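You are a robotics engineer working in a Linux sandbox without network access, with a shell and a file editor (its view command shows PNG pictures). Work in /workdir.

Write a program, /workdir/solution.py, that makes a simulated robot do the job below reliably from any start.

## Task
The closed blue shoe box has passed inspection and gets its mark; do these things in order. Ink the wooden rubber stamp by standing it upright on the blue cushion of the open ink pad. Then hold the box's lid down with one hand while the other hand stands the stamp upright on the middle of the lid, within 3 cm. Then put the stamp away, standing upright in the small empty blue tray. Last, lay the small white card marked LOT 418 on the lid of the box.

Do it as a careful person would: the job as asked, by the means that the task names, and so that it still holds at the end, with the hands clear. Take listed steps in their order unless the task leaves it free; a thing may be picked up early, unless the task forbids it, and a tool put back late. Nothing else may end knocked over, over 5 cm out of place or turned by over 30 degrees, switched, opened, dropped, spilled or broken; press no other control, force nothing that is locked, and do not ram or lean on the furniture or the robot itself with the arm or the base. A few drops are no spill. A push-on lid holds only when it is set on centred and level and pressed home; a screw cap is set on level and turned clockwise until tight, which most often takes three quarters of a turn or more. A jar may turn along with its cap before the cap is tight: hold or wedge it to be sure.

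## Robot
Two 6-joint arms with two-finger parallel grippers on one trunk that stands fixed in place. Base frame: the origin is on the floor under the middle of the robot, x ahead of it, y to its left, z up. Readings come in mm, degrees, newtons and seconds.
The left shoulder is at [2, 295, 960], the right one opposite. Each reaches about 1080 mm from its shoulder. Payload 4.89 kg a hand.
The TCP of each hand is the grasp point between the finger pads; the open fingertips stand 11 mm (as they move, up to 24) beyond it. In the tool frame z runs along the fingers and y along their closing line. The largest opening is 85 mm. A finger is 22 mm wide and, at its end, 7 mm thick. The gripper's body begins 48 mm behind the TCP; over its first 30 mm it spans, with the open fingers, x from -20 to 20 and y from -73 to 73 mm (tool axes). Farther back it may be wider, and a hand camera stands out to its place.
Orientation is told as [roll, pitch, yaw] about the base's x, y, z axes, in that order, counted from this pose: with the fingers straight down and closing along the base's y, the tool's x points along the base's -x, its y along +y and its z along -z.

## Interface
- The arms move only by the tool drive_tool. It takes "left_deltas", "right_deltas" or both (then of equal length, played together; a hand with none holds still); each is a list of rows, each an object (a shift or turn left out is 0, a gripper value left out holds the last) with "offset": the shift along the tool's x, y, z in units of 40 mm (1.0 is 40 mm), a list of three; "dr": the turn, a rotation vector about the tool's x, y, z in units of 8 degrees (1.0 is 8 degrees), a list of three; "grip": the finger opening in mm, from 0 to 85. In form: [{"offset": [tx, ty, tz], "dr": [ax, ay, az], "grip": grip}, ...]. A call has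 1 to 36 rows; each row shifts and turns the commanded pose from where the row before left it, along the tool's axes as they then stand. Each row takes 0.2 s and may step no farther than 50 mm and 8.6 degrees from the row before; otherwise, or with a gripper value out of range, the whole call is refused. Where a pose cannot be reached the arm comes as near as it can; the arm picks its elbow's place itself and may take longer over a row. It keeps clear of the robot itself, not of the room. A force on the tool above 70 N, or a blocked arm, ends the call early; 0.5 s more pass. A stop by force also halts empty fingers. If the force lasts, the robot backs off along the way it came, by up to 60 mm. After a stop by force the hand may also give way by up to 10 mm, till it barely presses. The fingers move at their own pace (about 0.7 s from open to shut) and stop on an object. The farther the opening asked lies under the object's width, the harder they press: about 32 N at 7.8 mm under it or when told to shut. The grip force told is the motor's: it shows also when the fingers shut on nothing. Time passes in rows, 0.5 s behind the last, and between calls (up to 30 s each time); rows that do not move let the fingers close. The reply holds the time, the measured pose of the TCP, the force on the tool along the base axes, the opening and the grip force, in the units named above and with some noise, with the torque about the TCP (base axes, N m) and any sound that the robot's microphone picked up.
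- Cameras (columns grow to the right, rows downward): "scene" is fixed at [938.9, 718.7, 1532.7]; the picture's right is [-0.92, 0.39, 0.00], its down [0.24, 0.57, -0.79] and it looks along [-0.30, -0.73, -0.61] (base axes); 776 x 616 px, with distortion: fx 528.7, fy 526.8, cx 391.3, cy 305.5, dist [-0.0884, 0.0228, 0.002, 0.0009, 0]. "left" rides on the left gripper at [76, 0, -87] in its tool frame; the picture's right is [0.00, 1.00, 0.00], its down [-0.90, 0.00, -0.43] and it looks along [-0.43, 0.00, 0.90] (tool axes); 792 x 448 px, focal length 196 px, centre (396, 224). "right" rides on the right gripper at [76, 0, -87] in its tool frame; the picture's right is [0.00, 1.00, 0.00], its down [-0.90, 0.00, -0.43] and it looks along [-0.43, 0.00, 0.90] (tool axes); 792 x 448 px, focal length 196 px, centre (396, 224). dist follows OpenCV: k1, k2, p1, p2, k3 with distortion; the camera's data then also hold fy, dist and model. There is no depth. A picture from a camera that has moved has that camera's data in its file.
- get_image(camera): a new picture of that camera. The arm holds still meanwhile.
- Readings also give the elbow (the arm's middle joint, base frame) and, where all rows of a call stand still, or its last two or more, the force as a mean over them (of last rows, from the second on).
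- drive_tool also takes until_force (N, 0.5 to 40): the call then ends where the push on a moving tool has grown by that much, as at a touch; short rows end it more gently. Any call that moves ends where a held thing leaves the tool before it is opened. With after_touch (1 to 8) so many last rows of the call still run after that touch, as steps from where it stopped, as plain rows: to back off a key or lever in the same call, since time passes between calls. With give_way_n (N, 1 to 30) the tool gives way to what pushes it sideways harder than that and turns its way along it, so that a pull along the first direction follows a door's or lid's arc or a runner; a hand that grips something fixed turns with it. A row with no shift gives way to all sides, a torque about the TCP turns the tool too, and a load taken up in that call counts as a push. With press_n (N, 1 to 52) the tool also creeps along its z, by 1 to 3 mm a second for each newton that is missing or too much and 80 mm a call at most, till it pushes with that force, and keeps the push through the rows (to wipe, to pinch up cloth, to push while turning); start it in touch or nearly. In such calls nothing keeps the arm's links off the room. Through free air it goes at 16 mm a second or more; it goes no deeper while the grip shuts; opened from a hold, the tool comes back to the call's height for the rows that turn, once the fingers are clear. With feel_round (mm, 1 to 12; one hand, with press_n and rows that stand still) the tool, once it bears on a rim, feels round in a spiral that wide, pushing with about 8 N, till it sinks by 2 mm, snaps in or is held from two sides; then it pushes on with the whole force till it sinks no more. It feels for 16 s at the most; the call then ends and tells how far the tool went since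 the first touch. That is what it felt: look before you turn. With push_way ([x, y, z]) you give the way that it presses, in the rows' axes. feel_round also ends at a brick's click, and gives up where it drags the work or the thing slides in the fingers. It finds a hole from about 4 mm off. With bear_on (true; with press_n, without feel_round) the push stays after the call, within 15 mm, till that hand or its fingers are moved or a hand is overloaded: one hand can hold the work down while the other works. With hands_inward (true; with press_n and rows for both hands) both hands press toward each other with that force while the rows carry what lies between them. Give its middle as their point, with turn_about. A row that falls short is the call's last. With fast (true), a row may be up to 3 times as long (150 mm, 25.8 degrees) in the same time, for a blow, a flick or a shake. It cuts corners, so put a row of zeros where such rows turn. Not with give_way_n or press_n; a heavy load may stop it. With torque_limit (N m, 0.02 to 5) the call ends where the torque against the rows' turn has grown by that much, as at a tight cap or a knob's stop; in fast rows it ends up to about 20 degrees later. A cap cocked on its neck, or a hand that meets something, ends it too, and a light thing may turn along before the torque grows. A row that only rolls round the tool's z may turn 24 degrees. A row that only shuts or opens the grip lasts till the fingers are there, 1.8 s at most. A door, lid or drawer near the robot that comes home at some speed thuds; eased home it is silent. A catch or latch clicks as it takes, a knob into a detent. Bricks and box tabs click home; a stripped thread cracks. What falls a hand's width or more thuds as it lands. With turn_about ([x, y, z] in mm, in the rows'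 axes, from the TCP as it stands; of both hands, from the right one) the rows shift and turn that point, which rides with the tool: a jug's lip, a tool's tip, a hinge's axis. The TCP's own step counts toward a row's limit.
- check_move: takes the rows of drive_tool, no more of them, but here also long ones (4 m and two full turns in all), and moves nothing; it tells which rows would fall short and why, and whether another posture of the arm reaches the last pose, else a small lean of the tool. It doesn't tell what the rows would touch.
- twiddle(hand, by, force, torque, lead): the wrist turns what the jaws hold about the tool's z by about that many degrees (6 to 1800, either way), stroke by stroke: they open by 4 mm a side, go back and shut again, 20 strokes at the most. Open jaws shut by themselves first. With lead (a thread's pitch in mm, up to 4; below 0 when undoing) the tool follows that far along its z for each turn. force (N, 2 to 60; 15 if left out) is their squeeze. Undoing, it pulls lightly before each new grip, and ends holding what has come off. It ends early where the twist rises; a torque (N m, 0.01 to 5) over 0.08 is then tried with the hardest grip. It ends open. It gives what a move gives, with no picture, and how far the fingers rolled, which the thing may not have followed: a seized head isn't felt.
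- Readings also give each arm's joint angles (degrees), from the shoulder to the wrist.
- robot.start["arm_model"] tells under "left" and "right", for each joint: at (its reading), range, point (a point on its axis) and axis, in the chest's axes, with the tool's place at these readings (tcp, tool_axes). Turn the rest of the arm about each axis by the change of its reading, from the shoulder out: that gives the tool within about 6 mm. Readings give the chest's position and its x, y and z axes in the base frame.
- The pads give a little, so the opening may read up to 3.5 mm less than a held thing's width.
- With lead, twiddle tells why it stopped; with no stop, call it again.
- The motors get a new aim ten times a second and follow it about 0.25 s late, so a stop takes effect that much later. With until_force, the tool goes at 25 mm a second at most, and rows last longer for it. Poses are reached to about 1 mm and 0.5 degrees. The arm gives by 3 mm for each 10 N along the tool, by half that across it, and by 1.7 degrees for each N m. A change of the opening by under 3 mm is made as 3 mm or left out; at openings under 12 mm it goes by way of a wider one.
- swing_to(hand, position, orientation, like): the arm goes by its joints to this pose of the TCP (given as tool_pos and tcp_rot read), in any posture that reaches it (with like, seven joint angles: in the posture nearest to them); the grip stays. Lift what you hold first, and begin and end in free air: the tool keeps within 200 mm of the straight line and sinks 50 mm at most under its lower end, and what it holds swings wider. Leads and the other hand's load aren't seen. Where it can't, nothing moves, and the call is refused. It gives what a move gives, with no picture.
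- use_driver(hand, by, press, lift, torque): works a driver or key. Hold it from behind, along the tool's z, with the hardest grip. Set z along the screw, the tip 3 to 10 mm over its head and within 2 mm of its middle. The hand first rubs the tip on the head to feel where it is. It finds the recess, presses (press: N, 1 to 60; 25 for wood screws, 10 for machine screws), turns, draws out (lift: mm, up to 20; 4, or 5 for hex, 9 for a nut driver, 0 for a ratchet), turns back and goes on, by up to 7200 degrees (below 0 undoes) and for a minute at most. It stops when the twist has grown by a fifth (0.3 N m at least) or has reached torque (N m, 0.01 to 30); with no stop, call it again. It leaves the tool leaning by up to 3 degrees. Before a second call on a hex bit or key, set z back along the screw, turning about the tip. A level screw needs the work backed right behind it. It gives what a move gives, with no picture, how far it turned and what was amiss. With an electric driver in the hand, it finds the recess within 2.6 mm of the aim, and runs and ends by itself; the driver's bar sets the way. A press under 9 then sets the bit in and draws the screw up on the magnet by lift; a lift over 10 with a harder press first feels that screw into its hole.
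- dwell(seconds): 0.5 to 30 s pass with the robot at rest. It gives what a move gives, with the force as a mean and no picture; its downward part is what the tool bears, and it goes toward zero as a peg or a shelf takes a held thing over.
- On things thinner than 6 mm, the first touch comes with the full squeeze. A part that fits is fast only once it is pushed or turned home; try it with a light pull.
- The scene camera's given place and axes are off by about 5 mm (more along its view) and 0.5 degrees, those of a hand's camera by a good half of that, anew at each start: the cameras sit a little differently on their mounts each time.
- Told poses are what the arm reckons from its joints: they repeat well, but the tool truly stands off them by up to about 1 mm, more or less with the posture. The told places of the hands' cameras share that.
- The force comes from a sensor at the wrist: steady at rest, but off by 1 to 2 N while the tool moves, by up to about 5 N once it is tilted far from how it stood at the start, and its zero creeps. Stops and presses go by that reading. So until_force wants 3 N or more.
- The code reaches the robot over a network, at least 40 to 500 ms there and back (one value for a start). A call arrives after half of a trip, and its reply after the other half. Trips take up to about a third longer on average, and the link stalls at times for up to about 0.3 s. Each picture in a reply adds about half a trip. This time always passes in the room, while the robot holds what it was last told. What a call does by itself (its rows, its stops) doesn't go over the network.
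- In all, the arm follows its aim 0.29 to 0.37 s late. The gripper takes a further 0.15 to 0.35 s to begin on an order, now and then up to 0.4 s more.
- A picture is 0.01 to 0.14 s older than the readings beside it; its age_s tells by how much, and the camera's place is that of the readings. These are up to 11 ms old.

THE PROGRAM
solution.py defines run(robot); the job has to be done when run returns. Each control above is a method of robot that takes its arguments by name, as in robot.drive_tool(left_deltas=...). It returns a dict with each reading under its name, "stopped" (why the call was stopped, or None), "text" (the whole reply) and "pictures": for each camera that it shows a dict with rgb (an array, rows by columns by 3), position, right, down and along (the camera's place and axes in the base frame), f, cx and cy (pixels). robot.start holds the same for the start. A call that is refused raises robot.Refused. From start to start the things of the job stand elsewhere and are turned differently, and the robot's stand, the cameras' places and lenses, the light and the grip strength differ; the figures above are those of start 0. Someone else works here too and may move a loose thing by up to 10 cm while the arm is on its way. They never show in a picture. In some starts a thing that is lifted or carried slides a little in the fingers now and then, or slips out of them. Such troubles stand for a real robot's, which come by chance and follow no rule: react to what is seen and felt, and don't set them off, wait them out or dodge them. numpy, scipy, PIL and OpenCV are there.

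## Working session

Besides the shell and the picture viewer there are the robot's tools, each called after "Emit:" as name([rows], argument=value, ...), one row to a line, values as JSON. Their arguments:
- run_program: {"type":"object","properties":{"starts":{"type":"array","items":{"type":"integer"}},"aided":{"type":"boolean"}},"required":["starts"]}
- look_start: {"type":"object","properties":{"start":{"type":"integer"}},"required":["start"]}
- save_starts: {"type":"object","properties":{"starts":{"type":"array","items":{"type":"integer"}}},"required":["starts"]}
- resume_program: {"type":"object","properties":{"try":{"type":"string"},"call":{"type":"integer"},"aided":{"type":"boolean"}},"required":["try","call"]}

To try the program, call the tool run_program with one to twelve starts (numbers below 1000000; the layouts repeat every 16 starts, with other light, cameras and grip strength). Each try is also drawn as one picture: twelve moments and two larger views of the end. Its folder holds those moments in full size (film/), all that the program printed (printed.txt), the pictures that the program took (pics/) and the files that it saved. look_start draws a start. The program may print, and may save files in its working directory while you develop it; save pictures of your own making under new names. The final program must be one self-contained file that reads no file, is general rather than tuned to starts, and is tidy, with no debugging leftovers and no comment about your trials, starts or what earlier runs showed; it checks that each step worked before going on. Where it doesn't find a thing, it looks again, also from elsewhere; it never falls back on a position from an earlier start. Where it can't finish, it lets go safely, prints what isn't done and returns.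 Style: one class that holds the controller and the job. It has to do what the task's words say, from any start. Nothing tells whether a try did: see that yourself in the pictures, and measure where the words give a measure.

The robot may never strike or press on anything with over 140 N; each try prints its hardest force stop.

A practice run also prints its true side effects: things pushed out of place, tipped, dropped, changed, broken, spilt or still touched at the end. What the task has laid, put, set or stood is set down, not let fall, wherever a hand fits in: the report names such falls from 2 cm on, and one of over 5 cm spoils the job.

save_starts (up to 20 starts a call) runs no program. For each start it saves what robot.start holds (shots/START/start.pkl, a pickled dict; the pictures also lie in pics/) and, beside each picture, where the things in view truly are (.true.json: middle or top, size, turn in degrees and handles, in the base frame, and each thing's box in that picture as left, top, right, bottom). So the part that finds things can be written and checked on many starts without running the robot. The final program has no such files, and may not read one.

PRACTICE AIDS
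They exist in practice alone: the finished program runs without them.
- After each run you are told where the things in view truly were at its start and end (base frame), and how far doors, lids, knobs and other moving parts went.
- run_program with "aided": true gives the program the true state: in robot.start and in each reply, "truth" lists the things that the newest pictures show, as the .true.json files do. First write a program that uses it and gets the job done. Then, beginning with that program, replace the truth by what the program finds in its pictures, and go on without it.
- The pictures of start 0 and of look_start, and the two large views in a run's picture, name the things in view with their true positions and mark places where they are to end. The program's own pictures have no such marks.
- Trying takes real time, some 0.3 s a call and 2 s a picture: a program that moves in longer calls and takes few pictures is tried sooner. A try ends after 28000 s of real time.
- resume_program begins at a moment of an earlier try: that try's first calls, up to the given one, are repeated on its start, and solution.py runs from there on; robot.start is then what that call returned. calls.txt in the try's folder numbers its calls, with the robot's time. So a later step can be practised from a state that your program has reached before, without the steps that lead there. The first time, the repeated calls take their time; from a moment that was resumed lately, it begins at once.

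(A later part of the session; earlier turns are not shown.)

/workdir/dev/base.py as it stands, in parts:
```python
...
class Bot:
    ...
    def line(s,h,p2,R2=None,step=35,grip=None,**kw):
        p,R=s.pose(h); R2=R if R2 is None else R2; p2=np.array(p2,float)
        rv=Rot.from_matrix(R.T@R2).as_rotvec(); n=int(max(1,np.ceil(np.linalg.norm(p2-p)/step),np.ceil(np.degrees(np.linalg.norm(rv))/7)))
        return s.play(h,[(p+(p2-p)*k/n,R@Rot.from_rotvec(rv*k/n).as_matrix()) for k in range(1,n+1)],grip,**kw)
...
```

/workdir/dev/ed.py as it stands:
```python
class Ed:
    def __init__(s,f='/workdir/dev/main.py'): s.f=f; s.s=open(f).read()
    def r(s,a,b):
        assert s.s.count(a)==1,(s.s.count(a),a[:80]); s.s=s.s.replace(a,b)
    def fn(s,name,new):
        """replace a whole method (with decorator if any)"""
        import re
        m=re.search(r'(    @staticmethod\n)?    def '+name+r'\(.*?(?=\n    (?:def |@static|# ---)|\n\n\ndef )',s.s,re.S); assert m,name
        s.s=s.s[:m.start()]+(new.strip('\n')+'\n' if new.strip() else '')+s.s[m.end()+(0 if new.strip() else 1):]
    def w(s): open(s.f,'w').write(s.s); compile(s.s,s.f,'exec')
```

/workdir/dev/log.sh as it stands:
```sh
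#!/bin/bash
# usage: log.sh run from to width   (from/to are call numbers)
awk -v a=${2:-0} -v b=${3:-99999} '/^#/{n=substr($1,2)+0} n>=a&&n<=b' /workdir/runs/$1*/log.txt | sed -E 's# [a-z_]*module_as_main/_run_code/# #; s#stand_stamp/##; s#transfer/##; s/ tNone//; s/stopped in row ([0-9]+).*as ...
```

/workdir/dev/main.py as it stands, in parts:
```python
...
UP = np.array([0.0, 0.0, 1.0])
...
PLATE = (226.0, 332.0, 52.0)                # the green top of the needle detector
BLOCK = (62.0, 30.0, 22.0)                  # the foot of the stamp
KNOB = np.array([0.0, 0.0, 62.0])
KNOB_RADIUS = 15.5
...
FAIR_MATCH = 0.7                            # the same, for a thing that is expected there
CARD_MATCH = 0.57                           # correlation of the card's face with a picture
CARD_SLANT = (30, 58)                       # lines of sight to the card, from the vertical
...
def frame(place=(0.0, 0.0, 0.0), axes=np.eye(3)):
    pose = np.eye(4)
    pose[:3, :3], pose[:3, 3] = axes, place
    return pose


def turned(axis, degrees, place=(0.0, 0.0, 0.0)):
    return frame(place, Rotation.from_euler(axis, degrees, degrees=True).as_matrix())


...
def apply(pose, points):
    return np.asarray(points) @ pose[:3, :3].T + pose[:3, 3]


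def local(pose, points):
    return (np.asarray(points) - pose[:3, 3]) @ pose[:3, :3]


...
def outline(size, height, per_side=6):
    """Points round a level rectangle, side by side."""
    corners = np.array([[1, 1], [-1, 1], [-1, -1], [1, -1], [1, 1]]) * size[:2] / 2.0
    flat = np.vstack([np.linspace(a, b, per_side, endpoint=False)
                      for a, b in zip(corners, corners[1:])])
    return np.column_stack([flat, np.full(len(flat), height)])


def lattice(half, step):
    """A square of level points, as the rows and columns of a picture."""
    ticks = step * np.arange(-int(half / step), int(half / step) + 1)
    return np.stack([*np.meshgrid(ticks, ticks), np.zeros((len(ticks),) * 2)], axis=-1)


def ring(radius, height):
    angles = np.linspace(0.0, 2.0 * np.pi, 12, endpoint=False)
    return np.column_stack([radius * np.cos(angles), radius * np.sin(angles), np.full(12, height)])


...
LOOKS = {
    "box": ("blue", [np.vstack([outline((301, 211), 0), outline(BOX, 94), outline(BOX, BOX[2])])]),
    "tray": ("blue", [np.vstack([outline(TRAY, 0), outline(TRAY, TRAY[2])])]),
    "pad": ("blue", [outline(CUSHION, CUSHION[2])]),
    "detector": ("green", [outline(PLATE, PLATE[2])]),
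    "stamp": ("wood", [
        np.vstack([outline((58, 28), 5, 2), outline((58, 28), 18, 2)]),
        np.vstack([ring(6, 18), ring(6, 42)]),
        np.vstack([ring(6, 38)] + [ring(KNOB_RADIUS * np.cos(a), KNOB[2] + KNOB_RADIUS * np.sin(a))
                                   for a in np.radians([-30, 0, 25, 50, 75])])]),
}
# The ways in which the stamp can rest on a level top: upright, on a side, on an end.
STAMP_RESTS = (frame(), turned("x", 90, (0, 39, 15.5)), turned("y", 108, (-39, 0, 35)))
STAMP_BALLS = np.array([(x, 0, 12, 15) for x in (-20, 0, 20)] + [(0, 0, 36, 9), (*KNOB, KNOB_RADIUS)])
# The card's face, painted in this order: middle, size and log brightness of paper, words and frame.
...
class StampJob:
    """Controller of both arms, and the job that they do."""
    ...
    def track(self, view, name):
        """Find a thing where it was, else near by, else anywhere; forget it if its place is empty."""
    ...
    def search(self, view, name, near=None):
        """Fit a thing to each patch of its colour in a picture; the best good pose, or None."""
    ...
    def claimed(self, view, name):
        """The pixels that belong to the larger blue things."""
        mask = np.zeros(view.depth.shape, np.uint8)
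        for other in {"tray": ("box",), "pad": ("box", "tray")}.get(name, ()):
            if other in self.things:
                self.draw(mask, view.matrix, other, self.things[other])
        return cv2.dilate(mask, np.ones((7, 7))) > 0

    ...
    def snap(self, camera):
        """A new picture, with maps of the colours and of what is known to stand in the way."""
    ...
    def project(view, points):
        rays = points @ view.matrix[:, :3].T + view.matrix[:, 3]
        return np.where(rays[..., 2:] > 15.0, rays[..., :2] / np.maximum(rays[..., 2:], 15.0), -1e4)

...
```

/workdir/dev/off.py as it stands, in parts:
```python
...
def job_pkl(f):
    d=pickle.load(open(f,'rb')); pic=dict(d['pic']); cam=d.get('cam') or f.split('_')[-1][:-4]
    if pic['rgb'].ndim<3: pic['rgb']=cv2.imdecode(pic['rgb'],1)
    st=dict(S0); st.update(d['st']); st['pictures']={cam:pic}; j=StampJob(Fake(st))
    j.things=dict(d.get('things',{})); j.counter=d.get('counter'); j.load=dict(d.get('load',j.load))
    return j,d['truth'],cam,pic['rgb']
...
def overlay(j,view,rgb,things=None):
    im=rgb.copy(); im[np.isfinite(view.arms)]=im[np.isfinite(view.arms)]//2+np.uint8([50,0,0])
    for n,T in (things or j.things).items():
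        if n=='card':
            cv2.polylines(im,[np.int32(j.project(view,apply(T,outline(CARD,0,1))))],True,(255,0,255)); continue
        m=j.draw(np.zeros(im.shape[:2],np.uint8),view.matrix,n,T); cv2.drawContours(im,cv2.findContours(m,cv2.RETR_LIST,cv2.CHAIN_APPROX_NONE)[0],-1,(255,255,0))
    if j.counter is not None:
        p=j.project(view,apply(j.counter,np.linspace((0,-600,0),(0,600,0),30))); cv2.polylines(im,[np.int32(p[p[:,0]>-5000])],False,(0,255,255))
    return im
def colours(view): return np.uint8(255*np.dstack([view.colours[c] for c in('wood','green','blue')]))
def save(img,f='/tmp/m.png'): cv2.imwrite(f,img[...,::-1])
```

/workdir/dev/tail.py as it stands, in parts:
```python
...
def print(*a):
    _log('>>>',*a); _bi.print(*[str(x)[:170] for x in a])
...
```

```bash
cd /workdir/dev; for s in 33 37 38; do echo == $s; ./log.sh 011_start$s 5 75 170 | grep -v "^#[0-9]* [a-z_/]* \(left\|right\|scene\) $" | grep -v "set_fingers\|glide" | cut -c1-150 | head -60; done
```

```text
== 33
     look 0.2s tray d(-9,-1,0deg); pad d(-8,0,0deg); stamp d(-3,2,1deg) true[814,200,899]
     plan_transfer 0.3s ('left','pad',[50,150,180])
#6 t19.3 park/travel/dropping  r 14r p[499.8,-300.2,1208.9] F[1.9,0,0.8] o85.2 q[-2,-18,103,105,89,128] 
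#8 t24.0 pick_stamp/travel/dropping  l 11r p[788.7,175.5,982.7] F[-1.4,-1.3,0.1] o62.4 q[17,36,73,122,117,-116] 
     look 0.1s tray d(-8,-2,0deg); pad d(-7,-0,0deg); stamp d(-4,-4,-0deg) true[814,200,899]
     look 0.1s tray d(-7,-2,0deg); pad d(-8,0,0deg); stamp d(-3,-4,0deg) true[814,200,899]
>>> inking the stamp: stopped in row 5 (left hand): the held thing left the tool; the commanded pose is now the measured one
     look 0.3s tray d(-10,-6,-0deg); pad d(-7,1,0deg); stamp d(-5,-5,1deg) true[869,252,899]
     plan_transfer 0.2s ('left','pad',[50,150,180])
#17 t36.9 pick_stamp/travel/dropping  l 3r p[841.1,220.6,983] F[-1.7,-0.5,-0.4] o62.8 q[12,41,66,122,116,-121] 
     look 0.1s tray d(-9,-7,-0deg); pad d(-7,1,0deg); stamp d(-4,-4,1deg) true[869,252,899]
     look 0.1s tray d(-7,-6,0deg); pad d(-7,2,0deg); stamp d(-3,-3,0deg) true[869,252,899]
#24 t47.6 carry_stamp/lower_stamp/travel/dropping  l 7r p[866.6,147.1,967.7] F[-1.5,-0.2,-0.9] o30.8 q[15,45,64,131,110,-141] 
#26 t51.1 carry_stamp/lower_stamp/travel/dropping  
>>> inking the stamp: TEST DROP stamp left at [868,148,906]
     look 0.4s tray d(-6,-5,0deg); pad d(-6,0,0deg); stamp d(-7,-6,-0deg) true[822,259,876] tilt89 up0.0
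     plan_transfer 3.8s ('left','counter',[-110,160,-180])
#30 t67.6 pick_stamp/travel/dropping  l 36r p[848.1,275.4,944.7] F[-0.1,-0.4,0.2] o62.4 q[-3,47,52,95,77,33] 
#31 t70.4 pick_stamp/travel/dropping  l 10r p[842.8,294.3,954.4] F[0.2,-0.4,0.7] o62.4 q[-6,48,49,88,72,62] 
     look 0.1s pad d(-5,4,0deg); stamp d(-1,4,0deg) true[822,259,876] tilt89 up0.0
     look 0.1s stamp d(-1,3,1deg) true[822,259,876] tilt89 up0.0
#38 t82.2 carry_stamp/lower_stamp/travel/dropping  l 24r p[773.7,135,951] F[-1.4,-0.8,-1] o0.0 q[10,31,97,164,85,54] stopped in row 15 (left hand): th
>>> inking the stamp: stopped in row 15 (left hand): the held thing left the tool; the commanded pose is now the measured one
     look 0.4s box d(-14,32,-9deg); stamp d(7,6,0deg) true[748,59,876] tilt89 up0.0
     plan_transfer 1.3s ('left','pad',[0,125,180])
#41 t94.3 pick_stamp/travel/dropping  l 36r p[683.4,55.8,948.3] F[-2.3,-1,-1.2] o62.0 q[26,32,107,189,109,-136] 
#42 t97.4 pick_stamp/travel/dropping  l 11r p[666.2,49.3,925.7] F[-1.9,-1.1,-0.5] o62.0 q[28,36,109,197,113,-163] 
     look 0.3s box d(-1,-2,-1deg); tray d(-6,-5,0deg); stamp d(-6,0,-1deg) true[748,59,876] tilt89 up0.0
     look 0.3s tray d(-6,-6,0deg); stamp d(-4,-0,1deg) true[748,59,876] tilt89 up0.0
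#49 t110.2 carry_stamp/lower_stamp/travel/dropping  l 18r p[875.3,39.1,1001.3] F[-0.1,-0.7,0.2] o27.2 q[4,50,56,122,38,-130] 
     look 0.1s box d(-1,-2,-1deg); pad d(-4,-2,-0deg)
      held: off [3,-8,-5] tilt 3 yaw 0
#51 t112.7 carry_stamp/lower_stamp/travel/dropping  l 6r p[938.3,65.2,972] F[-0.2,-0.5,0.7] o27.2 q[2,62,39,113,37,-134] 
#53 t116.2 amp/lower_stamp/touch_down/feel/dropping  l 13r p[938,65.1,954] F[-0.2,-1.1,1.1] o27.2 q[2,62,40,115,37,-134] TOUCH8
     look 0.1s pad d(-4,-4,0deg)
      held: off [4,-8,-5] tilt 3 yaw 0
#55 t118.5 carry_stamp/press/dropping  l 5r p[937.9,65.1,954] F[0.2,-1.3,4.5] o27.2 q[2,62,40,115,37,-134] 
     look 0.1s box d(-1,-2,-1deg); pad d(-5,-5,-0deg); stamp d(-8,-11,17deg) true[944,42,913]
>>> inking the stamp: the stamp is not standing on the pad
     plan_transfer 0.1s ('left','pad',[-30,150,180])
#59 t131.5 pick_stamp/travel/dropping  l 36r p[911.8,65.4,977.8] F[-0.6,0.1,0] o61.6 q[8,52,50,123,67,67] 
#60 t136.3 pick_stamp/travel/dropping  l 20r p[905.8,49.1,997] F[-1.8,-0.4,0] o61.6 q[13,49,53,131,82,165] 
     look 0.1s box d(-2,-2,-1deg); tray d(-7,-4,0deg); pad d(-5,0,-0deg); stamp d(-6,3,-1deg) true[944,42,913]
     look 0.2s box d(-2,-1,-1deg); pad d(-6,2,0deg); stamp d(-5,1,1deg) true[944,42,913]
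#67 t146.5 carry_stamp/lower_stamp/travel/dropping  l 6r p[881.2,96.5,990.9] F[-0.5,-1.5,-0.7] o30.8 q[9,43,64,134,77,156] 
     look 0.1s box d(-2,-1,-1deg); tray d(-7,-3,0deg); pad d(-6,3,0deg)
      held: off [4,-3,-0] tilt 0 yaw -2
#69 t149.0 carry_stamp/lower_stamp/travel/dropping  l 6r p[937.5,56,960.6] F[-1.1,-0.6,-0.8] o30.8 q[11,55,46,130,78,159] 
#71 t152.8 amp/lower_stamp/touch_down/feel/dropping  l 13r p[938,56.1,936.5] F[-1.2,-0.2,1.3] o30.8 q[11,56,48,132,78,159] TOUCH9
     look 0.1s box d(-2,-1,-1deg); pad d(-5,3,0deg)
      held: off [3,-3,0] tilt 0 yaw -1
#73 t155.1 carry_stamp/press/dropping  l 5r p[937.6,56.1,936.4] F[-1.4,-0.2,4.9] o30.8 q[11,56,48,132,78,159] 
== 37
     look 0.1s tray d(5,-4,-0deg); pad d(2,-4,-0deg); stamp d(-1,-1,0deg) true[808,171,899]
     plan_transfer 0.2s ('left','pad',[10,160,180])
#6 t20.2 park/travel/dropping  r 14r p[499.4,-299.6,1209.4] F[-1.5,-0.9,0.8] o85.3 q[-2,-18,103,105,89,128] 
#8 t24.9 pick_stamp/travel/dropping  l 8r p[783.6,165.6,987.5] F[-0.8,-0.9,-0.5] o62.6 q[12,32,79,130,97,-160] 
     look 0.1s tray d(5,-3,-0deg); pad d(3,-3,-0deg); stamp d(4,-2,0deg) true[808,171,899]
     look 0.1s pad d(4,-3,-0deg); stamp d(3,-3,-0deg) true[808,171,899]
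#15 t37.2 carry_stamp/lower_stamp/travel/dropping  l 7r p[862.6,115.9,990.3] F[-0.6,-0.9,-0.7] o30.9 q[14,45,56,119,99,-154] 
     look 0.1s tray d(6,-2,0deg); pad d(4,-3,-0deg)
      held: off [-3,0,-0] tilt 2 yaw 0
#17 t40.1 carry_stamp/lower_stamp/travel/dropping  l 6r p[932.1,133.1,959.3] F[-0.7,-1.1,-0.6] o30.9 q[12,56,40,114,98,-156] 
#19 t44.4 amp/lower_stamp/touch_down/feel/dropping  l 13r p[931.6,132,935.6] F[-0.8,-1.1,0.6] o30.9 q[12,57,42,118,98,-156] TOUCH10
     look 0.1s tray d(6,-2,0deg); pad d(4,-2,-0deg)
      held: off [-3,0,0] tilt 2 yaw 0
#21 t47.2 carry_stamp/press/dropping  l 5r p[931.6,132.1,935.6] F[-1.4,-0.6,6] o30.9 q[12,57,43,118,98,-156] 
     look 0.1s tray d(6,-2,1deg); pad d(4,-3,-0deg); stamp d(4,-3,-0deg) true[928,133,913]
>>> done: inking the stamp
     plan_transfer 1.6s ('left','box',[-40,125,180])
#25 t63.1 pick_stamp/travel/dropping  l 36r p[925.8,145.8,1007.5] F[0.4,-0.5,-0.4] o61.9 q[5,45,63,142,76,18] 
#26 t70.4 pick_stamp/travel/dropping  l 31r p[887.6,166.3,976.5] F[0.5,0,-0.2] o61.9 q[-1,43,83,173,58,153] 
     look 0.1s box d(2,-11,-0deg); tray d(4,-2,1deg); pad d(1,-3,0deg); stamp d(-0,-5,-2deg) true[928,133,913]
     look 0.1s box d(1,-11,-0deg); tray d(4,-2,1deg); pad d(-1,-4,1deg); stamp d(-0,-4,-2deg) true[928,133,913]
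#33 t88.5 carry_stamp/lower_stamp/travel/dropping  l 35r p[762.7,-313,1076.7] F[1.2,1.1,-0.6] o30.9 q[32,59,36,145,64,160] 
#35 t92.2 carry_stamp/lower_stamp/travel/dropping  
>>> stamping the lid: TEST DROP stamp left at [762,-313,1015]
     look 0.4s 
     look 0.4s box d(1,-10,-0deg)
#39 t98.5 survey/viewpoints/dropping  l 17r p[757.7,-209,1098.3] F[0.9,0.2,-0.5] o0.0 q[28,45,55,143,68,161] stopped in row 5 (left hand): the held th
>>> stamping the lid: stopped in row 5 (left hand): the held thing left the tool; the commanded pose is now the measured one
     look 0.4s box d(0,-8,-0deg); pad d(-1,-4,1deg)
     look 0.5s box d(0,-7,-0deg)
#42 t104.3 survey/viewpoints/dropping  l 13r p[741.5,148.3,1178.7] F[0.1,-1.3,-0.7] o0.0 q[9,21,67,106,83,160] 
     look 0.2s box d(0,-7,-0deg); tray d(3,-3,1deg); pad d(-1,-5,0deg)
#44 t109.0 survey/viewpoints/dropping  r 14r p[719.3,-5.8,1156.5] F[-1.3,0,-0.5] o85.3 q[18,23,71,121,77,156] 
     look 0.4s tray d(3,-2,1deg); pad d(-1,-4,0deg)
#47 t113.8 survey/viewpoints/dropping  l 8r p[683.3,325.3,1179.3] F[0,-1.2,0] o0.0 q[-6,6,85,110,83,160] 
     look 0.1s tray d(3,-3,1deg); pad d(-0,-5,0deg)
#49 t117.0 survey/viewpoints/dropping  r 7r p[701,170.2,1157.6] F[-0.1,-0.9,-0.5] o85.3 q[30,38,47,112,76,153] 
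     look 0.4s tray d(2,-3,0deg); pad d(-1,-3,0deg)
#51 t124.1 survey/viewpoints/dropping  r 25r p[699.6,-0.5,1183.6] F[-1,0.7,0.1] o85.3 q[24,34,42,86,94,24] 
     look 0.5s box d(0,-6,-0deg); pad d(-1,-3,0deg)
#53 t133.3 survey/viewpoints/dropping  r 35r p[794.4,-499.7,1191.9] F[-0.9,1,0.5] o85.3 q[-17,38,32,69,90,163] 
     look 0.4s box d(-0,-6,-0deg)
#55 t137.1 survey/viewpoints/dropping  r 9r p[883.1,-274.5,1179.5] F[-1.5,-0.4,0.7] o85.3 q[-1,38,40,98,85,165] 
     look 0.6s box d(-2,-5,0deg); pad d(-0,-3,0deg)
#57 t140.6 survey/viewpoints/dropping  l 6r p[830.7,338.9,1156.6] F[-0.3,-0.8,-0.6] o0.0 q[-8,23,72,122,79,160] 
     look 0.4s tray d(2,-4,0deg); pad d(0,-4,1deg)
#59 t144.6 survey/viewpoints/dropping  l 10r p[845.8,74.3,1158] F[0.1,0,-0.3] o0.0 q[12,35,53,117,81,165] 
     look 0.5s box d(-3,-5,0deg); tray d(2,-4,0deg); pad d(0,-4,0deg); stamp d(-3,-10,-1deg) true[771,-237,1005] tilt89 up0.0
#61 t148.5 survey/viewpoints/dropping  r 8r p[845.1,-74.8,1156.8] F[-1.7,-0.9,0.2] o85.3 q[12,35,53,117,81,164] 
     look 0.1s tray d(2,-4,1deg); pad d(-0,-3,0deg); stamp d(-2,-3,3deg) true[771,-237,1005] tilt89 up0.0
     plan_transfer 2.7s ('left','box',[-60,145,180])
#63 t156.0 park/travel/dropping  r 15r p[500.5,-299.7,1210.3] F[-1.3,0.1,0.2] o85.3 q[-2,-18,102,105,89,128] 
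#65 t161.6 pick_stamp/travel/dropping  l 11r p[749.3,-175.4,1076] F[0.7,0.1,0] o61.9 q[28,44,53,127,72,153] 
     look 0.3s box d(-3,-5,0deg)
>>> stamping the lid: the stamp is not where it was seen
     look 0.6s box d(-3,-5,0deg)
     look 0.6s box d(-3,-4,0deg)
#69 t168.5 survey/viewpoints/dropping  l 13r p[743,148.5,1179.8] F[0.3,-0.8,-0.6] o61.9 q[9,21,66,106,83,160] 
     look 0.3s box d(-3,-4,0deg); tray d(2,-4,1deg); pad d(-0,-4,0deg)
#71 t173.2 survey/viewpoints/dropping  r 14r p[718.7,-5.8,1156.1] F[-0.8,0.2,-0.5] o85.3 q[18,23,71,121,77,156] 
== 38
     look 0.2s tray d(-1,-1,1deg); pad d(-2,0,1deg); stamp d(-1,2,2deg) true[784,163,899]
     plan_transfer 0.2s ('left','pad',[10,160,180])
#6 t19.0 park/travel/dropping  r 13r p[500.5,-299.4,1210.5] F[0.8,0.5,0.3] o85.1 q[-2,-18,102,104,89,128] 
#8 t23.3 pick_stamp/travel/dropping  l 8r p[759,161,987.4] F[-0.5,0.1,0.2] o62.4 q[12,29,84,131,97,-159] 
     look 0.1s box d(-4,5,1deg); tray d(-1,-1,1deg); pad d(-2,1,1deg); stamp d(0,-1,1deg) true[784,163,899]
     look 0.1s tray d(-1,-1,1deg); pad d(-2,2,1deg); stamp d(1,-1,-0deg) true[784,163,899]
#15 t35.5 carry_stamp/lower_stamp/travel/dropping  l 11r p[826,17.3,990.2] F[-0.6,0.4,-0.6] o30.7 q[21,45,55,120,97,-159] 
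     look 0.1s box d(-4,5,1deg); tray d(-1,-2,1deg); pad d(-2,-0,1deg)
      held: off [-1,1,0] tilt 1 yaw 0
#17 t38.2 carry_stamp/lower_stamp/travel/dropping  l 6r p[895.5,16.1,959.6] F[-0.9,0.1,-0.7] o30.7 q[19,58,37,114,97,-161] 
#19 t42.0 amp/lower_stamp/touch_down/feel/dropping  l 13r p[895.9,15.6,936.4] F[-0.2,0.1,1.3] o30.7 q[19,58,40,117,97,-161] TOUCH10
     look 0.2s pad d(-1,-1,1deg)
      held: off [-1,0,-0] tilt 1 yaw 0
#21 t44.5 carry_stamp/press/dropping  l 5r p[895.7,15.7,936.4] F[-1.2,1.2,5.2] o30.7 q[19,58,40,117,97,-161] 
     look 0.1s box d(-4,5,1deg); tray d(-2,-2,1deg); pad d(-1,-1,1deg); stamp d(0,-2,0deg) true[896,17,913]
>>> done: inking the stamp
     plan_transfer 0.6s ('right','box',[70,145,180])
#25 t54.8 park/travel/dropping  l 18r p[500,300.6,1210.4] F[0.1,0,-0.1] o62.4 q[-2,-18,102,104,89,-132] 
#27 t61.2 pick_stamp/travel/dropping  r 18r p[882.2,-22.5,992.7] F[-1.1,-0.8,-0.3] o62.4 q[10,51,50,119,60,125] 
     look 0.1s pad d(-2,-0,0deg); stamp d(-2,1,0deg) true[896,17,913]
     look 0.1s pad d(-2,1,0deg); stamp d(-2,1,0deg) true[896,17,913]
#34 t75.2 carry_stamp/lower_stamp/travel/dropping  r 23r p[742.8,-192.1,1075.4] F[-2,0.4,-1.5] o30.7 q[-4,22,82,113,56,105] 
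#36 t78.7 carry_stamp/lower_stamp/travel/dropping  
>>> stamping the lid: TEST DROP stamp right at [743,-192,1013]
     look 0.7s 
     look 0.6s box d(-4,3,1deg); pad d(-2,1,1deg)
#40 t85.7 survey/viewpoints/dropping  l 11r p[629.1,101.2,1157.1] F[-0.6,0.4,-0.1] o62.4 q[21,8,91,128,100,-161] 
     look 0.6s box d(-3,3,1deg); tray d(-2,-2,1deg); pad d(-2,1,1deg)
#42 t89.1 survey/viewpoints/dropping  r 7r p[740.5,-44.1,1156.6] F[-1.5,-0.4,-1] o28.5 q[11,28,61,103,63,119] 
     look 0.5s tray d(-2,-1,1deg); pad d(-2,1,1deg)
#45 t93.2 survey/viewpoints/dropping  l 7r p[582.8,261.8,1157.1] F[-0.1,-0.1,-0.3] o62.4 q[8,-6,106,127,101,-160] 
     look 0.6s tray d(-1,-1,1deg); pad d(-2,1,1deg); stamp d(47,-132,85deg) true[738,-50,1110] tilt5 up0.0
#47 t96.8 survey/viewpoints/dropping  r 8r p[728.3,151.8,1157.1] F[-1.4,-0.4,-1.9] o28.5 q[25,49,26,88,64,118] 
     look 0.1s tray d(-1,-0,1deg)
     plan_transfer 3.2s ('left','box',[-10,155,180])
#49 t104.6 park/travel/dropping  r 18r p[511.4,-281.5,1204] F[0.9,0.6,0.4] o0.0 q[-1,-16,102,106,88,128] stopped in row 17 (right hand): the held thin
>>> stamping the lid: stopped in row 17 (right hand): the held thing left the tool; the commanded pose is now the measured one
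     plan_transfer 2.6s ('left','box',[-10,155,180])
#50 t108.5 park/travel/dropping  r 2r p[500.1,-300.3,1209.8] F[0.5,0.7,1.1] o0.0 q[-2,-18,102,104,89,128] 
#51 t112.8 pick_stamp/travel/dropping  l 17r p[726.6,-170.6,1082] F[-0.5,0.8,0.2] o62.4 q[36,47,41,111,101,-156] 
     look 0.1s box d(-4,2,1deg); pad d(-3,-1,1deg)
>>> stamping the lid: the stamp is not where it was seen
     look 0.4s box d(-4,2,1deg); pad d(-3,-2,1deg)
     look 0.3s box d(-3,2,1deg)
#55 t118.0 survey/viewpoints/dropping  l 11r p[684.1,102.1,1178] F[-0.4,0.2,0.3] o62.4 q[18,17,72,108,96,-163] 
     look 0.3s box d(-3,3,1deg); tray d(-1,-1,1deg); pad d(-3,-1,1deg)
#57 t122.2 survey/viewpoints/dropping  r 13r p[740.2,-42.9,1157] F[-1.4,-0.5,-1.1] o0.0 q[11,28,62,103,63,119] 
     look 0.4s tray d(-1,0,1deg); pad d(-2,-0,1deg)
#60 t126.1 survey/viewpoints/dropping  l 7r p[634.3,276.3,1178.3] F[-0.3,0.1,-0.3] o62.4 q[3,2,90,111,96,-163] 
     look 0.4s tray d(-1,-0,1deg); pad d(-2,0,1deg)
#62 t129.4 survey/viewpoints/dropping  r 8r p[726.8,150.3,1156.5] F[-1.8,-0.4,-0.7] o0.0 q[24,48,27,88,63,118] 
     look 0.3s tray d(-0,0,1deg); pad d(-2,1,1deg)
#64 t134.9 survey/viewpoints/dropping  r 19r p[653.6,0.6,1184.1] F[-0.1,-0.2,1] o0.0 q[26,28,52,89,94,26] 
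     look 0.3s box d(-2,2,1deg); pad d(-1,1,0deg)
#66 t140.1 survey/viewpoints/dropping  r 18r p[716.6,-498.8,1189.8] F[0.6,0.7,0.2] o0.0 q[-19,22,56,79,90,-19] 
     look 0.4s box d(-1,2,1deg)
#68 t147.6 survey/viewpoints/dropping  r 29r p[849.5,-199.6,1178.6] F[2,0.2,1.1] o0.0 q[10,41,35,91,102,-142] 
     look 0.4s box d(-1,2,0deg); pad d(-1,1,1deg)
#70 t150.6 survey/viewpoints/dropping  l 6r p[782.9,263.5,1156.9] F[-0.8,0.6,-0.2] o62.4 q[5,20,76,124,100,-162] 
     look 0.4s box d(-1,2,0deg); tray d(-0,-0,1deg); pad d(-1,1,1deg)
```

```bash
cd /workdir/dev; cat > t9.py <<'E'
from off import *
import glob
rows=[]
for s,first in ((33,100),(36,45),(39,45),(35,65),(37,59)):
    c=[]
    for f in sorted(glob.glob(f'../runs/011_start{s}/c*.pkl')):
        n=int(f.split('/c')[-1][:3])
        if n<first or n>first+60 or 'scene' in f: continue
        j,t,cam,rgb=job_pkl(f); v=j.snap(cam); p=np.array(t['rubber stamp']['centre'],float)
        if np.linalg.norm(p-np.array(pickle.load(open(sorted(glob.glob(f'../runs/011_start{s}/c*.pkl'))[-1],'rb'))['truth']['rubber stamp']['centre']))>5: continue
        px=j.project(v,p); d=np.linalg.norm(p-v.place)
        if 40<px[0]<750 and 40<px[1]<408: c.append((d,n,px,rgb,colours(v),t['rubber stamp']))
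    c.sort(key=lambda x:x[0]); ims=[]
    print(s,[(x[1],int(x[0])) for x in c[:4]],c[0][5])
    for d,n,px,rgb,col,_ in c[:4]:
        r=int(196*90/d); x,y=px.astype(int)
        for im in (rgb,col):
            im=cv2.copyMakeBorder(im,200,200,200,200,0); ims.append(cv2.resize(im[y+200-r:y+200+r,x+200-r:x+200+r],(190,190),interpolation=cv2.INTER_CUBIC))
    while len(ims)<8: ims.append(np.zeros((190,190,3),np.uint8))
    rows.append(np.hstack(ims))
save(np.vstack(rows))
E
./py t9.py
```

```text
33 [(140, 358), (135, 358), (133, 369), (108, 404)] {'name': 'rubber stamp', 'centre': [992.0, 100.0, 884.0], 'size': [62.0, 32.0, 78.0], 'yaw': 161.0, 'tilt': 103, 'foot_top_z': [857.0, 911.0], 'handles': [[999.0, 120.0, 879.0]]}
36 [(78, 333), (82, 396), (61, 408), (58, 414)] {'name': 'rubber stamp', 'centre': [934.0, -24.0, 877.0], 'size': [62.0, 32.0, 78.0], 'yaw': 81.0, 'tilt': 94, 'foot_top_z': [859.0, 896.0], 'handles': [[955.0, -28.0, 876.0]]}
39 [(80, 420), (76, 430), (56, 439), (54, 450)] {'name': 'rubber stamp', 'centre': [970.0, 116.0, 882.0], 'size': [62.0, 32.0, 78.0], 'yaw': -24.0, 'tilt': 108, 'foot_top_z': [841.0, 924.0], 'handles': [[989.0, 107.0, 876.0]]}
35 [(78, 319), (109, 335), (120, 365), (121, 365)] {'name': 'rubber stamp', 'centre': [781.0, 303.0, 880.0], 'size': [62.0, 32.0, 78.0], 'yaw': -84.0, 'tilt': 89, 'foot_top_z': [863.0, 896.0], 'handles': [[802.0, 306.0, 880.0]]}
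37 [(99, 188), (100, 188), (66, 193), (67, 193)] {'name': 'rubber stamp', 'centre': [771.0, -237.0, 1005.0], 'size': [62.0, 32.0, 78.0], 'yaw': -18.0, 'tilt': 89, 'foot_top_z': [988.0, 1021.0], 'handles': [[778.0, -217.0, 1005.0]]}
```

View /tmp/m.png

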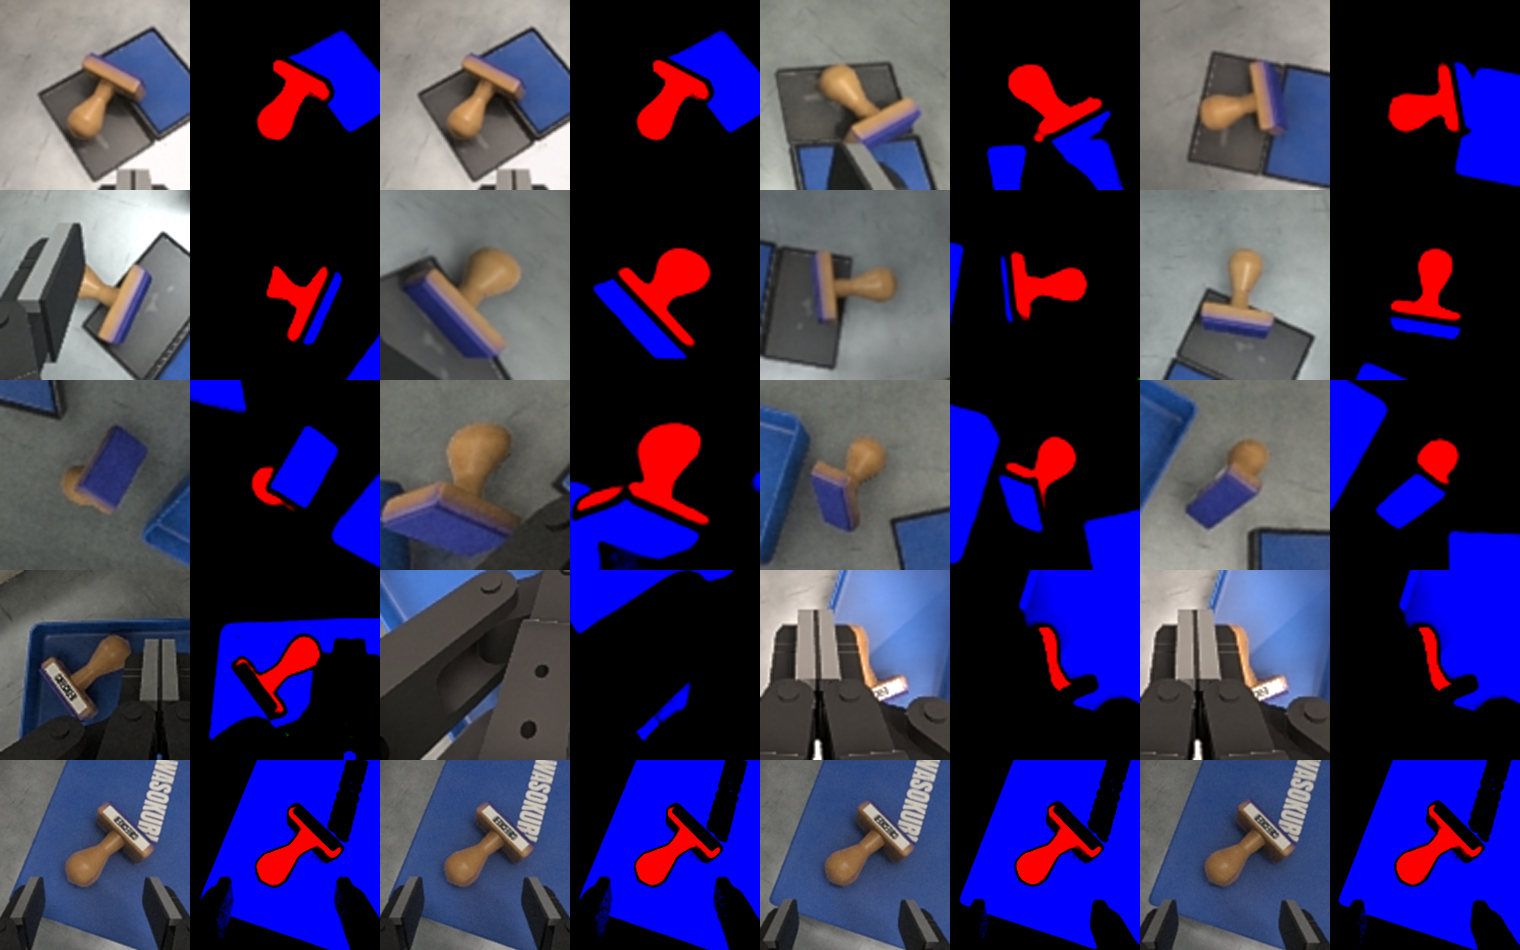

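```bash
cd /workdir/dev; cat > stampv.py <<'E'
from off import *
import glob
def true_stamp(t):
    s=t['rubber stamp']; c=np.array(s['centre'],float)
    if s.get('tilt',0)<8 or 'handles' not in s: return turned('z',s['yaw'],c-39*UP)
    h=np.array(s['handles'][0])-c; tl=np.radians(s['tilt']); z=np.append(np.sin(tl)*h[:2]/np.hypot(*h[:2]),np.cos(tl))
    a=np.radians(s['yaw']); d=np.array([np.cos(a),np.sin(a),0]); n=np.cross(UP,d)
    if abs(z@d)<0.15: 
        z[:2]=np.sin(tl)*n[:2]*np.sign(z@n) if abs(np.cos(tl))<0.12 else z[:2]
    x=np.cross(z,n) if abs(np.cos(tl))>0.12 else d-z*(z@d); x/=np.linalg.norm(x); x*=np.sign(x@d)
    return frame(c-39*z,np.column_stack([x,np.cross(z,x),z]))
def rectify(j,v,rgb,T,half=50,step=.25):
    g=lattice(half,step); p=j.project(v,apply(T,g)).astype(np.float32); return cv2.remap(rgb,p[...,0],p[...,1],cv2.INTER_CUBIC)
E
cat > t9.py <<'E'
from stampv import *
ims=[]
for f,side in (('011_start37/c066_left',16),('011_start37/c066_left',0),('011_start36/c061_*',16),('011_start35/c078_*',16)):
    f=glob.glob(f'../runs/{f}.pkl')[0]; j,t,cam,rgb=job_pkl(f); v=j.snap(cam); T=true_stamp(t)
    s=np.sign(local(T,v.place)[1]); print(local(T,v.place).round())
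    im=rectify(j,v,rgb,T@frame((0,s*side,39))@turned('x',90))
    for k in range(-40,41,10):
        cv2.line(im,(200+4*k,0),(200+4*k,8),(255,255,0)); cv2.line(im,(0,200+4*(k-39+40)),(400 if k in(-40,-20) else 8,200+4*(k-39+40)),(255,255,0))
    ims.append(im[:400,:400])
save(np.hstack(ims))
E
./py t9.py
```

```text
[ -30. -185.   87.]
[ -30. -185.   87.]
[-106.  391.   -9.]
[  74. -310.   57.]
```

View /tmp/m.png

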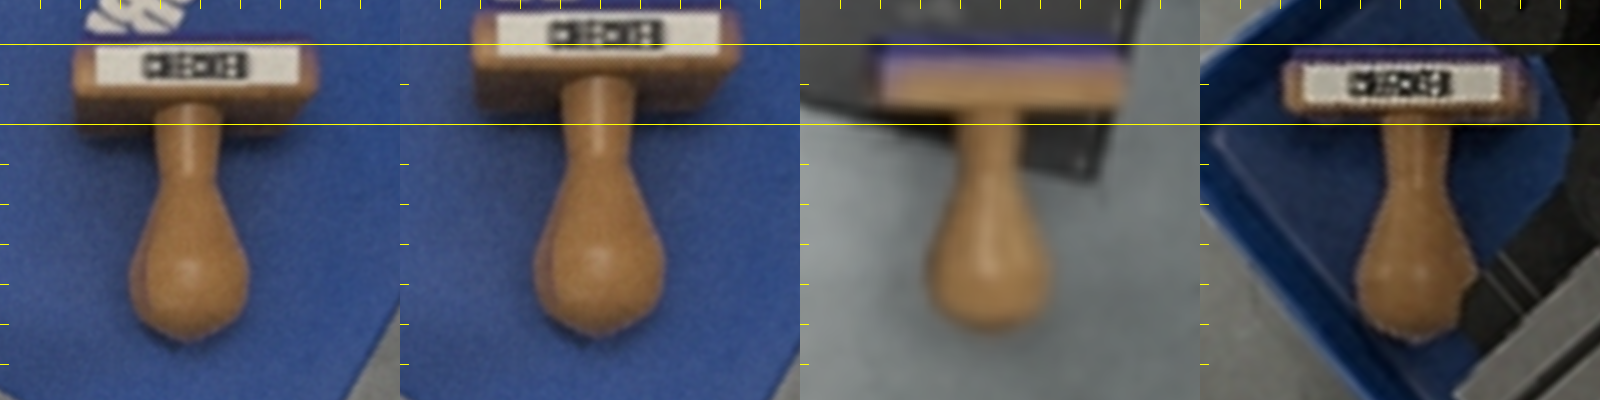

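```bash
cd /workdir/dev; cp main.py main_before_stamp.py; cat > stampeval.py <<'E'
"""search + track of the stamp on all saved hand views, against the truth"""
import sys, importlib
from stampv import *
import off
from multiprocessing import Pool
def job(f,old):
    j,t,cam,rgb=job_pkl(f)
    if old:
        import main_before_stamp as m; k=m.StampJob(j.robot); k.things,k.counter,k.load=j.things,j.counter,j.load; j=k
    return j,t,cam,rgb
def one(a):
    f,old=a
    d=pickle.load(open(f,'rb'))
    if 'scene' in f or d['counter'] is None or 'rubber stamp' not in d['truth'] or any(d['load'].values()) or 'box' not in d['things']: return None
    j,t,cam,rgb=job(f,old); v=j.snap(cam); T=true_stamp(t); j.things.pop('stamp',None)
    fresh='rubber stamp' in d['fresh']; dist=np.linalg.norm(T[:3,3]-v.place)
    def e(P): 
        if P is None: return None
        return (float(np.linalg.norm(apply(P,KNOB)-apply(T,KNOB))),float(np.degrees(np.arccos(np.clip(P[:3,2]@T[:3,2],-1,1)))),float(np.degrees(np.arccos(min(1,abs(P[:3,0]@T[:3,0]))))),apply(P,KNOB).round().tolist())
    t0=time.time(); S=j.search(v,'stamp'); dt=time.time()-t0
    fit=j.fit(v,'stamp',T,pull=1.0)
    j.things['stamp']=T; ok=j.track(v,'stamp')
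    return dict(f=f,fresh=fresh,dist=dist,up=T[2,2]>.95,S=e(S),K=e(j.things['stamp']) if ok else None,match=fit.match,seen=fit.seen,dt=dt,key=(f.split('/')[-2],tuple(t['rubber stamp']['centre'])))
if __name__=='__main__':
    old=sys.argv[1]=='old'
    fs=[f for p in sys.argv[2:] for f in sorted(glob.glob(f'../runs/{p}*/c*.pkl'))]
    fs=[f for f in fs if int(f.split('/c')[-1][:3])<(175 if '011' in f else 95)]
    with Pool(2) as p: R=[r for r in p.map(one,[(f,old) for f in fs],4) if r]
    pickle.dump(R,open('/tmp/se.pkl','wb'))
    for up in (True,False):
        for lo,hi in ((0,150),(150,260),(260,500)):
            A=[r for r in R if r['up']==up and lo<r['dist']<hi and r['seen']>.85 and r['fresh']]
            if not A: continue
            s=f"up{int(up)} {lo}-{hi} n{len(A)} match p5/50 {np.percentile([r['match'] for r in A],[5,50]).round(2)}"
            for k in 'SK':
                E=np.array([r[k][:3] for r in A if r[k]]).reshape(-1,3)
                if len(E): s+=f" | {k} {len(E)} knob{np.percentile(E[:,0],[50,95,100]).round().astype(int)} axis{np.percentile(E[:,1],[50,95,100]).round().astype(int)} x{np.percentile(E[:,2],[50,95]).round().astype(int)}"
            print(s)
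    print('time',np.mean([r['dt'] for r in R]).round(2),'n',len(R))
    F=[(r['f'][8:-4],int(r['dist']),r['S'][3],round(r['S'][0])) for r in R if r['S'] and r['S'][0]>30 and r['fresh']]; print('false',len(F),F[:12])
E
time ./py stampeval.py old 010 011 008_start10
```

```text
up1 150-260 n173 match p5/50 [0.9  0.94] | S 173 knob[ 3  5 15] axis[0 0 0] x[1 2] | K 173 knob[ 3  5 15] axis[0 0 0] x[1 2]
up1 260-500 n45 match p5/50 [0.73 0.84] | S 37 knob[ 4  7 13] axis[0 0 0] x[ 4 13] | K 44 knob[ 4 10 13] axis[0 0 0] x[ 4 16]
up0 0-150 n1 match p5/50 [0.93 0.93] | S 1 knob[3 3 3] axis[1 1 1] x[0 0] | K 1 knob[3 3 3] axis[0 0 0] x[0 0]
up0 150-260 n13 match p5/50 [0.62 0.63] | S 3 knob[9 9 9] axis[1 1 1] x[0 0] | K 5 knob[6 9 9] axis[0 1 1] x[0 1]
up0 260-500 n113 match p5/50 [0.21 0.51] | S 1 knob[10 10 10] axis[1 1 1] x[1 1] | K 20 knob[10 12 13] axis[1 1 2] x[1 1]
time 0.31 n 646
false 9 [('010_start29/c092_left', 584, [932.0, 326.0, 878.0], 64), ('011_start35/c117_left', 369, [1106.0, -370.0, 876.0], 740), ('011_start35/c120_left', 369, [1106.0, -370.0, 876.0], 740), ('011_start35/c121_left', 369, [1106.0, -370.0, 876.0], 740), ('011_start35/c122_left', 369, [1105.0, -370.0, 876.0], 740), ('011_start35/c123_left', 369, [1106.0, -371.0, 876.0], 741), ('011_start35/c124_left', 369, [1106.0, -371.0, 876.0], 741), ('011_start35/c125_left', 369, [1105.0, -369.0, 876.0], 739), ('011_start38/c046_left', 398, [763.0, -176.0, 1006.0], 181)]
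real	2m44.586s
user	5m18.544s
sys	0m5.164s
```

```bash
cd /workdir/dev; cat > e3.py <<'E'
from ed import Ed
e=Ed()
e.r('''BLOCK = (62.0, 30.0, 22.0)                  # the foot of the stamp''','''BLOCK = (62.0, 31.0, 17.0)                  # the foot of the stamp''')
e.r('''    "stamp": ("wood", [
        np.vstack([outline((58, 28), 5, 2), outline((58, 28), 18, 2)]),
        np.vstack([ring(6, 18), ring(6, 42)]),
        np.vstack([ring(6, 38)] + [ring(KNOB_RADIUS * np.cos(a), KNOB[2] + KNOB_RADIUS * np.sin(a))
                                   for a in np.radians([-30, 0, 25, 50, 75])])]),
}
''','''    "stamp": ("wood", [
        outline((58, 28), BLOCK[2], 2),
        np.vstack([ring(7, BLOCK[2]), ring(6.5, 38)]),
        np.vstack([ring(6.5, 37)] + [ring(15 * np.cos(a), 61.5 + 15 * np.sin(a))
                                     for a in np.radians([-25, 0, 25, 50, 75])])]),
}
# The sides and the face of the stamp's foot: label, rubber and ink leave their colour open.
STAMP_FOOT = np.vstack([outline((58, 28), 2, 2), outline((60, 30), BLOCK[2] - 1, 2)])
''')
e.fn('fit','''
    def fit(self, view, name, guess, pull=0.0, effort=160, loose=False):
        """Shift and turn a thing on its ground until its silhouette covers its colour best.

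        pull holds it to the guess in directions that the picture leaves open; loose lets it rise
        and tip as well. The result tells the pose, how well the silhouette matches and what
        share of it is in sight.
        """
        colour, parts = LOOKS[name]
        points = np.vstack(parts)
        middle, radius = apply(guess, points.mean(axis=0)), np.ptp(points, axis=0).max() / 2.0
        pixels = self.project(view, apply(guess, points))
        size = np.array(view.depth.shape[::-1])
        within = np.all((pixels >= 0) & (pixels < size), axis=1)
        if within.mean() < 0.2:
            return SimpleNamespace(pose=guess, match=0.0, seen=0.0)
        span = np.ptp(np.clip(pixels, 0, size), axis=0).max()
        low = np.maximum(pixels.min(axis=0) - 0.4 * span, 0)
        high = np.minimum(pixels.max(axis=0) + 0.4 * span, size)
        zoom = 180.0 / (high - low).max()
        crop = np.array([[zoom, 0, -zoom * low[0]], [0, zoom, -zoom * low[1]], [0, 0, 1]])
        extent = tuple(int(value) + 1 for value in zoom * (high - low))
        window = SimpleNamespace(place=view.place, matrix=crop @ view.matrix)

        def cut(image):
            return cv2.warpAffine(image.astype(np.float32), crop[:2], extent, borderMode=cv2.BORDER_REPLICATE)

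        distance = np.linalg.norm(apply(guess, points) - view.place, axis=1).max()
        coloured = cut(view.colours[colour])
        visible = 1.0 - cut((view.arms < distance) | (view.stamp & (name != "stamp")))
        if name in ("stamp", "pad"):
            visible = np.maximum(visible, coloured)
        if name != "box":
            visible *= 1.0 - cut((view.box < distance - 2.0 * radius) | self.claimed(view, name))
        found, missed = coloured * visible, (1.0 - coloured) * visible

        def pose_at(values):
            x, y, spin, rise, roll, pitch = np.append(values, np.zeros(6 - len(values)))
            turn = cv2.Rodrigues(np.array([roll, pitch, spin]) / radius)[0]
            return frame(middle - turn @ middle + (x, y, rise), turn) @ guess

        def cover(pose):
            """The silhouette, and how much of it has the colour and how much lacks it."""
            mask = self.draw(np.zeros(extent[::-1], np.uint8), window, name, pose)
            inside = np.minimum(mask, 1)
            return inside, cv2.sumElems(found * inside)[0], cv2.sumElems(missed * mask)[0] / SURE

        area = max(1.0, cover(guess)[0].sum())

        def cost(values):
            _, hits, misses = cover(pose_at(values))
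            return (misses - hits) / area + (0.03 * pull * np.linalg.norm(values)
                                             + 0.08 * np.linalg.norm(values[3:])) / radius

        count = 6 if loose else 3
        pose = pose_at(minimize(cost, np.zeros(count), method="Nelder-Mead", options={
            "initial_simplex": np.vstack([np.zeros(count), 0.2 * radius * np.eye(count)]),
            "maxfev": effort * count // 3, "xatol": 0.2, "fatol": 1e-3}).x)
        inside, hits, misses = cover(pose)
        strays = (found * (cv2.dilate(inside, np.ones((15, 15))) - inside)).sum()
        return SimpleNamespace(pose=pose, match=hits / (hits + misses + strays + 1.0),
                               seen=within.mean() * (visible * inside).sum() / max(1, inside.sum()))
''')
e.fn('draw','''
    @staticmethod
    def draw(mask, view, name, pose):
        """Paint a thing's silhouette, with how sure its colour is."""
        layers = [(part, SURE) for part in LOOKS[name][1]]
        if name == "stamp":
            layers.insert(0 if local(pose, view.place)[2] > BLOCK[2] else len(layers), (STAMP_FOOT, 1))
        for part, sureness in layers:
            rays = apply(pose, part) @ view.matrix[:, :3].T + view.matrix[:, 3]
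            rays = rays[rays[:, 2] > 15.0]
            if len(rays) > 2:
                cv2.fillConvexPoly(mask, cv2.convexHull(np.int32(16 * rays[:, :2] / rays[:, 2:])), sureness, shift=4)
        return mask
''')
e.r('self.draw(mask, view.matrix, other,','self.draw(mask, view, other,')
e.r('''CARD_MATCH = 0.57 ''','''SURE = 6                                    # weight of a part of known colour, against 1
CARD_MATCH = 0.57 ''')
e.w()
E
./py e3.py; sed -i 's/j.draw(np.zeros(im.shape\[:2\],np.uint8),view.matrix,n,T)/j.draw(np.zeros(im.shape[:2],np.uint8),view,n,T)/' off.py
cat > t9.py <<'E'
from stampv import *
from stampeval import job
R=pickle.load(open('/tmp/se.pkl','rb'))
import collections
G=collections.defaultdict(list)
for r in R:
    if not r['up'] and r['fresh'] and r['seen']>.85 and r['dist']<500: G[r['key']].append(r)
rows=[]
for k,A in G.items():
    A.sort(key=lambda r:r['dist']); ims=[]
    for r in [A[int(i)] for i in np.linspace(0,len(A)-1,min(8,len(A)))]:
        j,t,cam,rgb=job(r['f'],False); v=j.snap(cam); T=true_stamp(t); j.things.pop('stamp',None)
        fit=j.fit(v,'stamp',T,pull=1.)
        px=j.project(v,apply(T,(0,0,39))); rad=int(196*70/((apply(T,(0,0,39))@v.matrix[2,:3]+v.matrix[2,3]))); z=95/rad
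        crop=np.array([[z,0,95-z*px[0]],[0,z,95-z*px[1]],[0,0,1]])
        im=cv2.warpAffine(rgb,crop[:2],(190,190),flags=cv2.INTER_CUBIC); w=cv2.warpAffine(v.colours['wood'],crop[:2],(190,190))
        m=j.draw(np.zeros((190,190),np.uint8),SimpleNamespace(place=v.place,matrix=crop@v.matrix),'stamp',fit.pose)
        im[w>.5]=(200,60,60)
        for lv,c in((1,(0,255,255)),(2,(255,255,0))): cv2.drawContours(im,cv2.findContours(np.uint8(m>=lv),cv2.RETR_LIST,cv2.CHAIN_APPROX_NONE)[0],-1,c)
        cv2.putText(im,f"{r['f'][17:24]} {r['dist']:.0f} {fit.match:.2f}",(2,12),0,.42,(255,255,255)); ims.append(im)
    rows.append(np.hstack(ims+[np.zeros((190,190,3),np.uint8)]*(8-len(ims))))
    print(k,len(A))
save(np.vstack([r for r,A in zip(rows,G.values()) if len(A)>3]))
E
./py t9.py
```

```text
('011_start33', (822.0, 259.0, 876.0)) 3
('011_start33', (748.0, 59.0, 876.0)) 3
('011_start33', (992.0, 100.0, 884.0)) 23
('011_start35', (781.0, 303.0, 880.0)) 6
('011_start36', (934.0, -24.0, 877.0)) 30
('011_start37', (771.0, -237.0, 1005.0)) 30
('011_start39', (970.0, 116.0, 882.0)) 32
```

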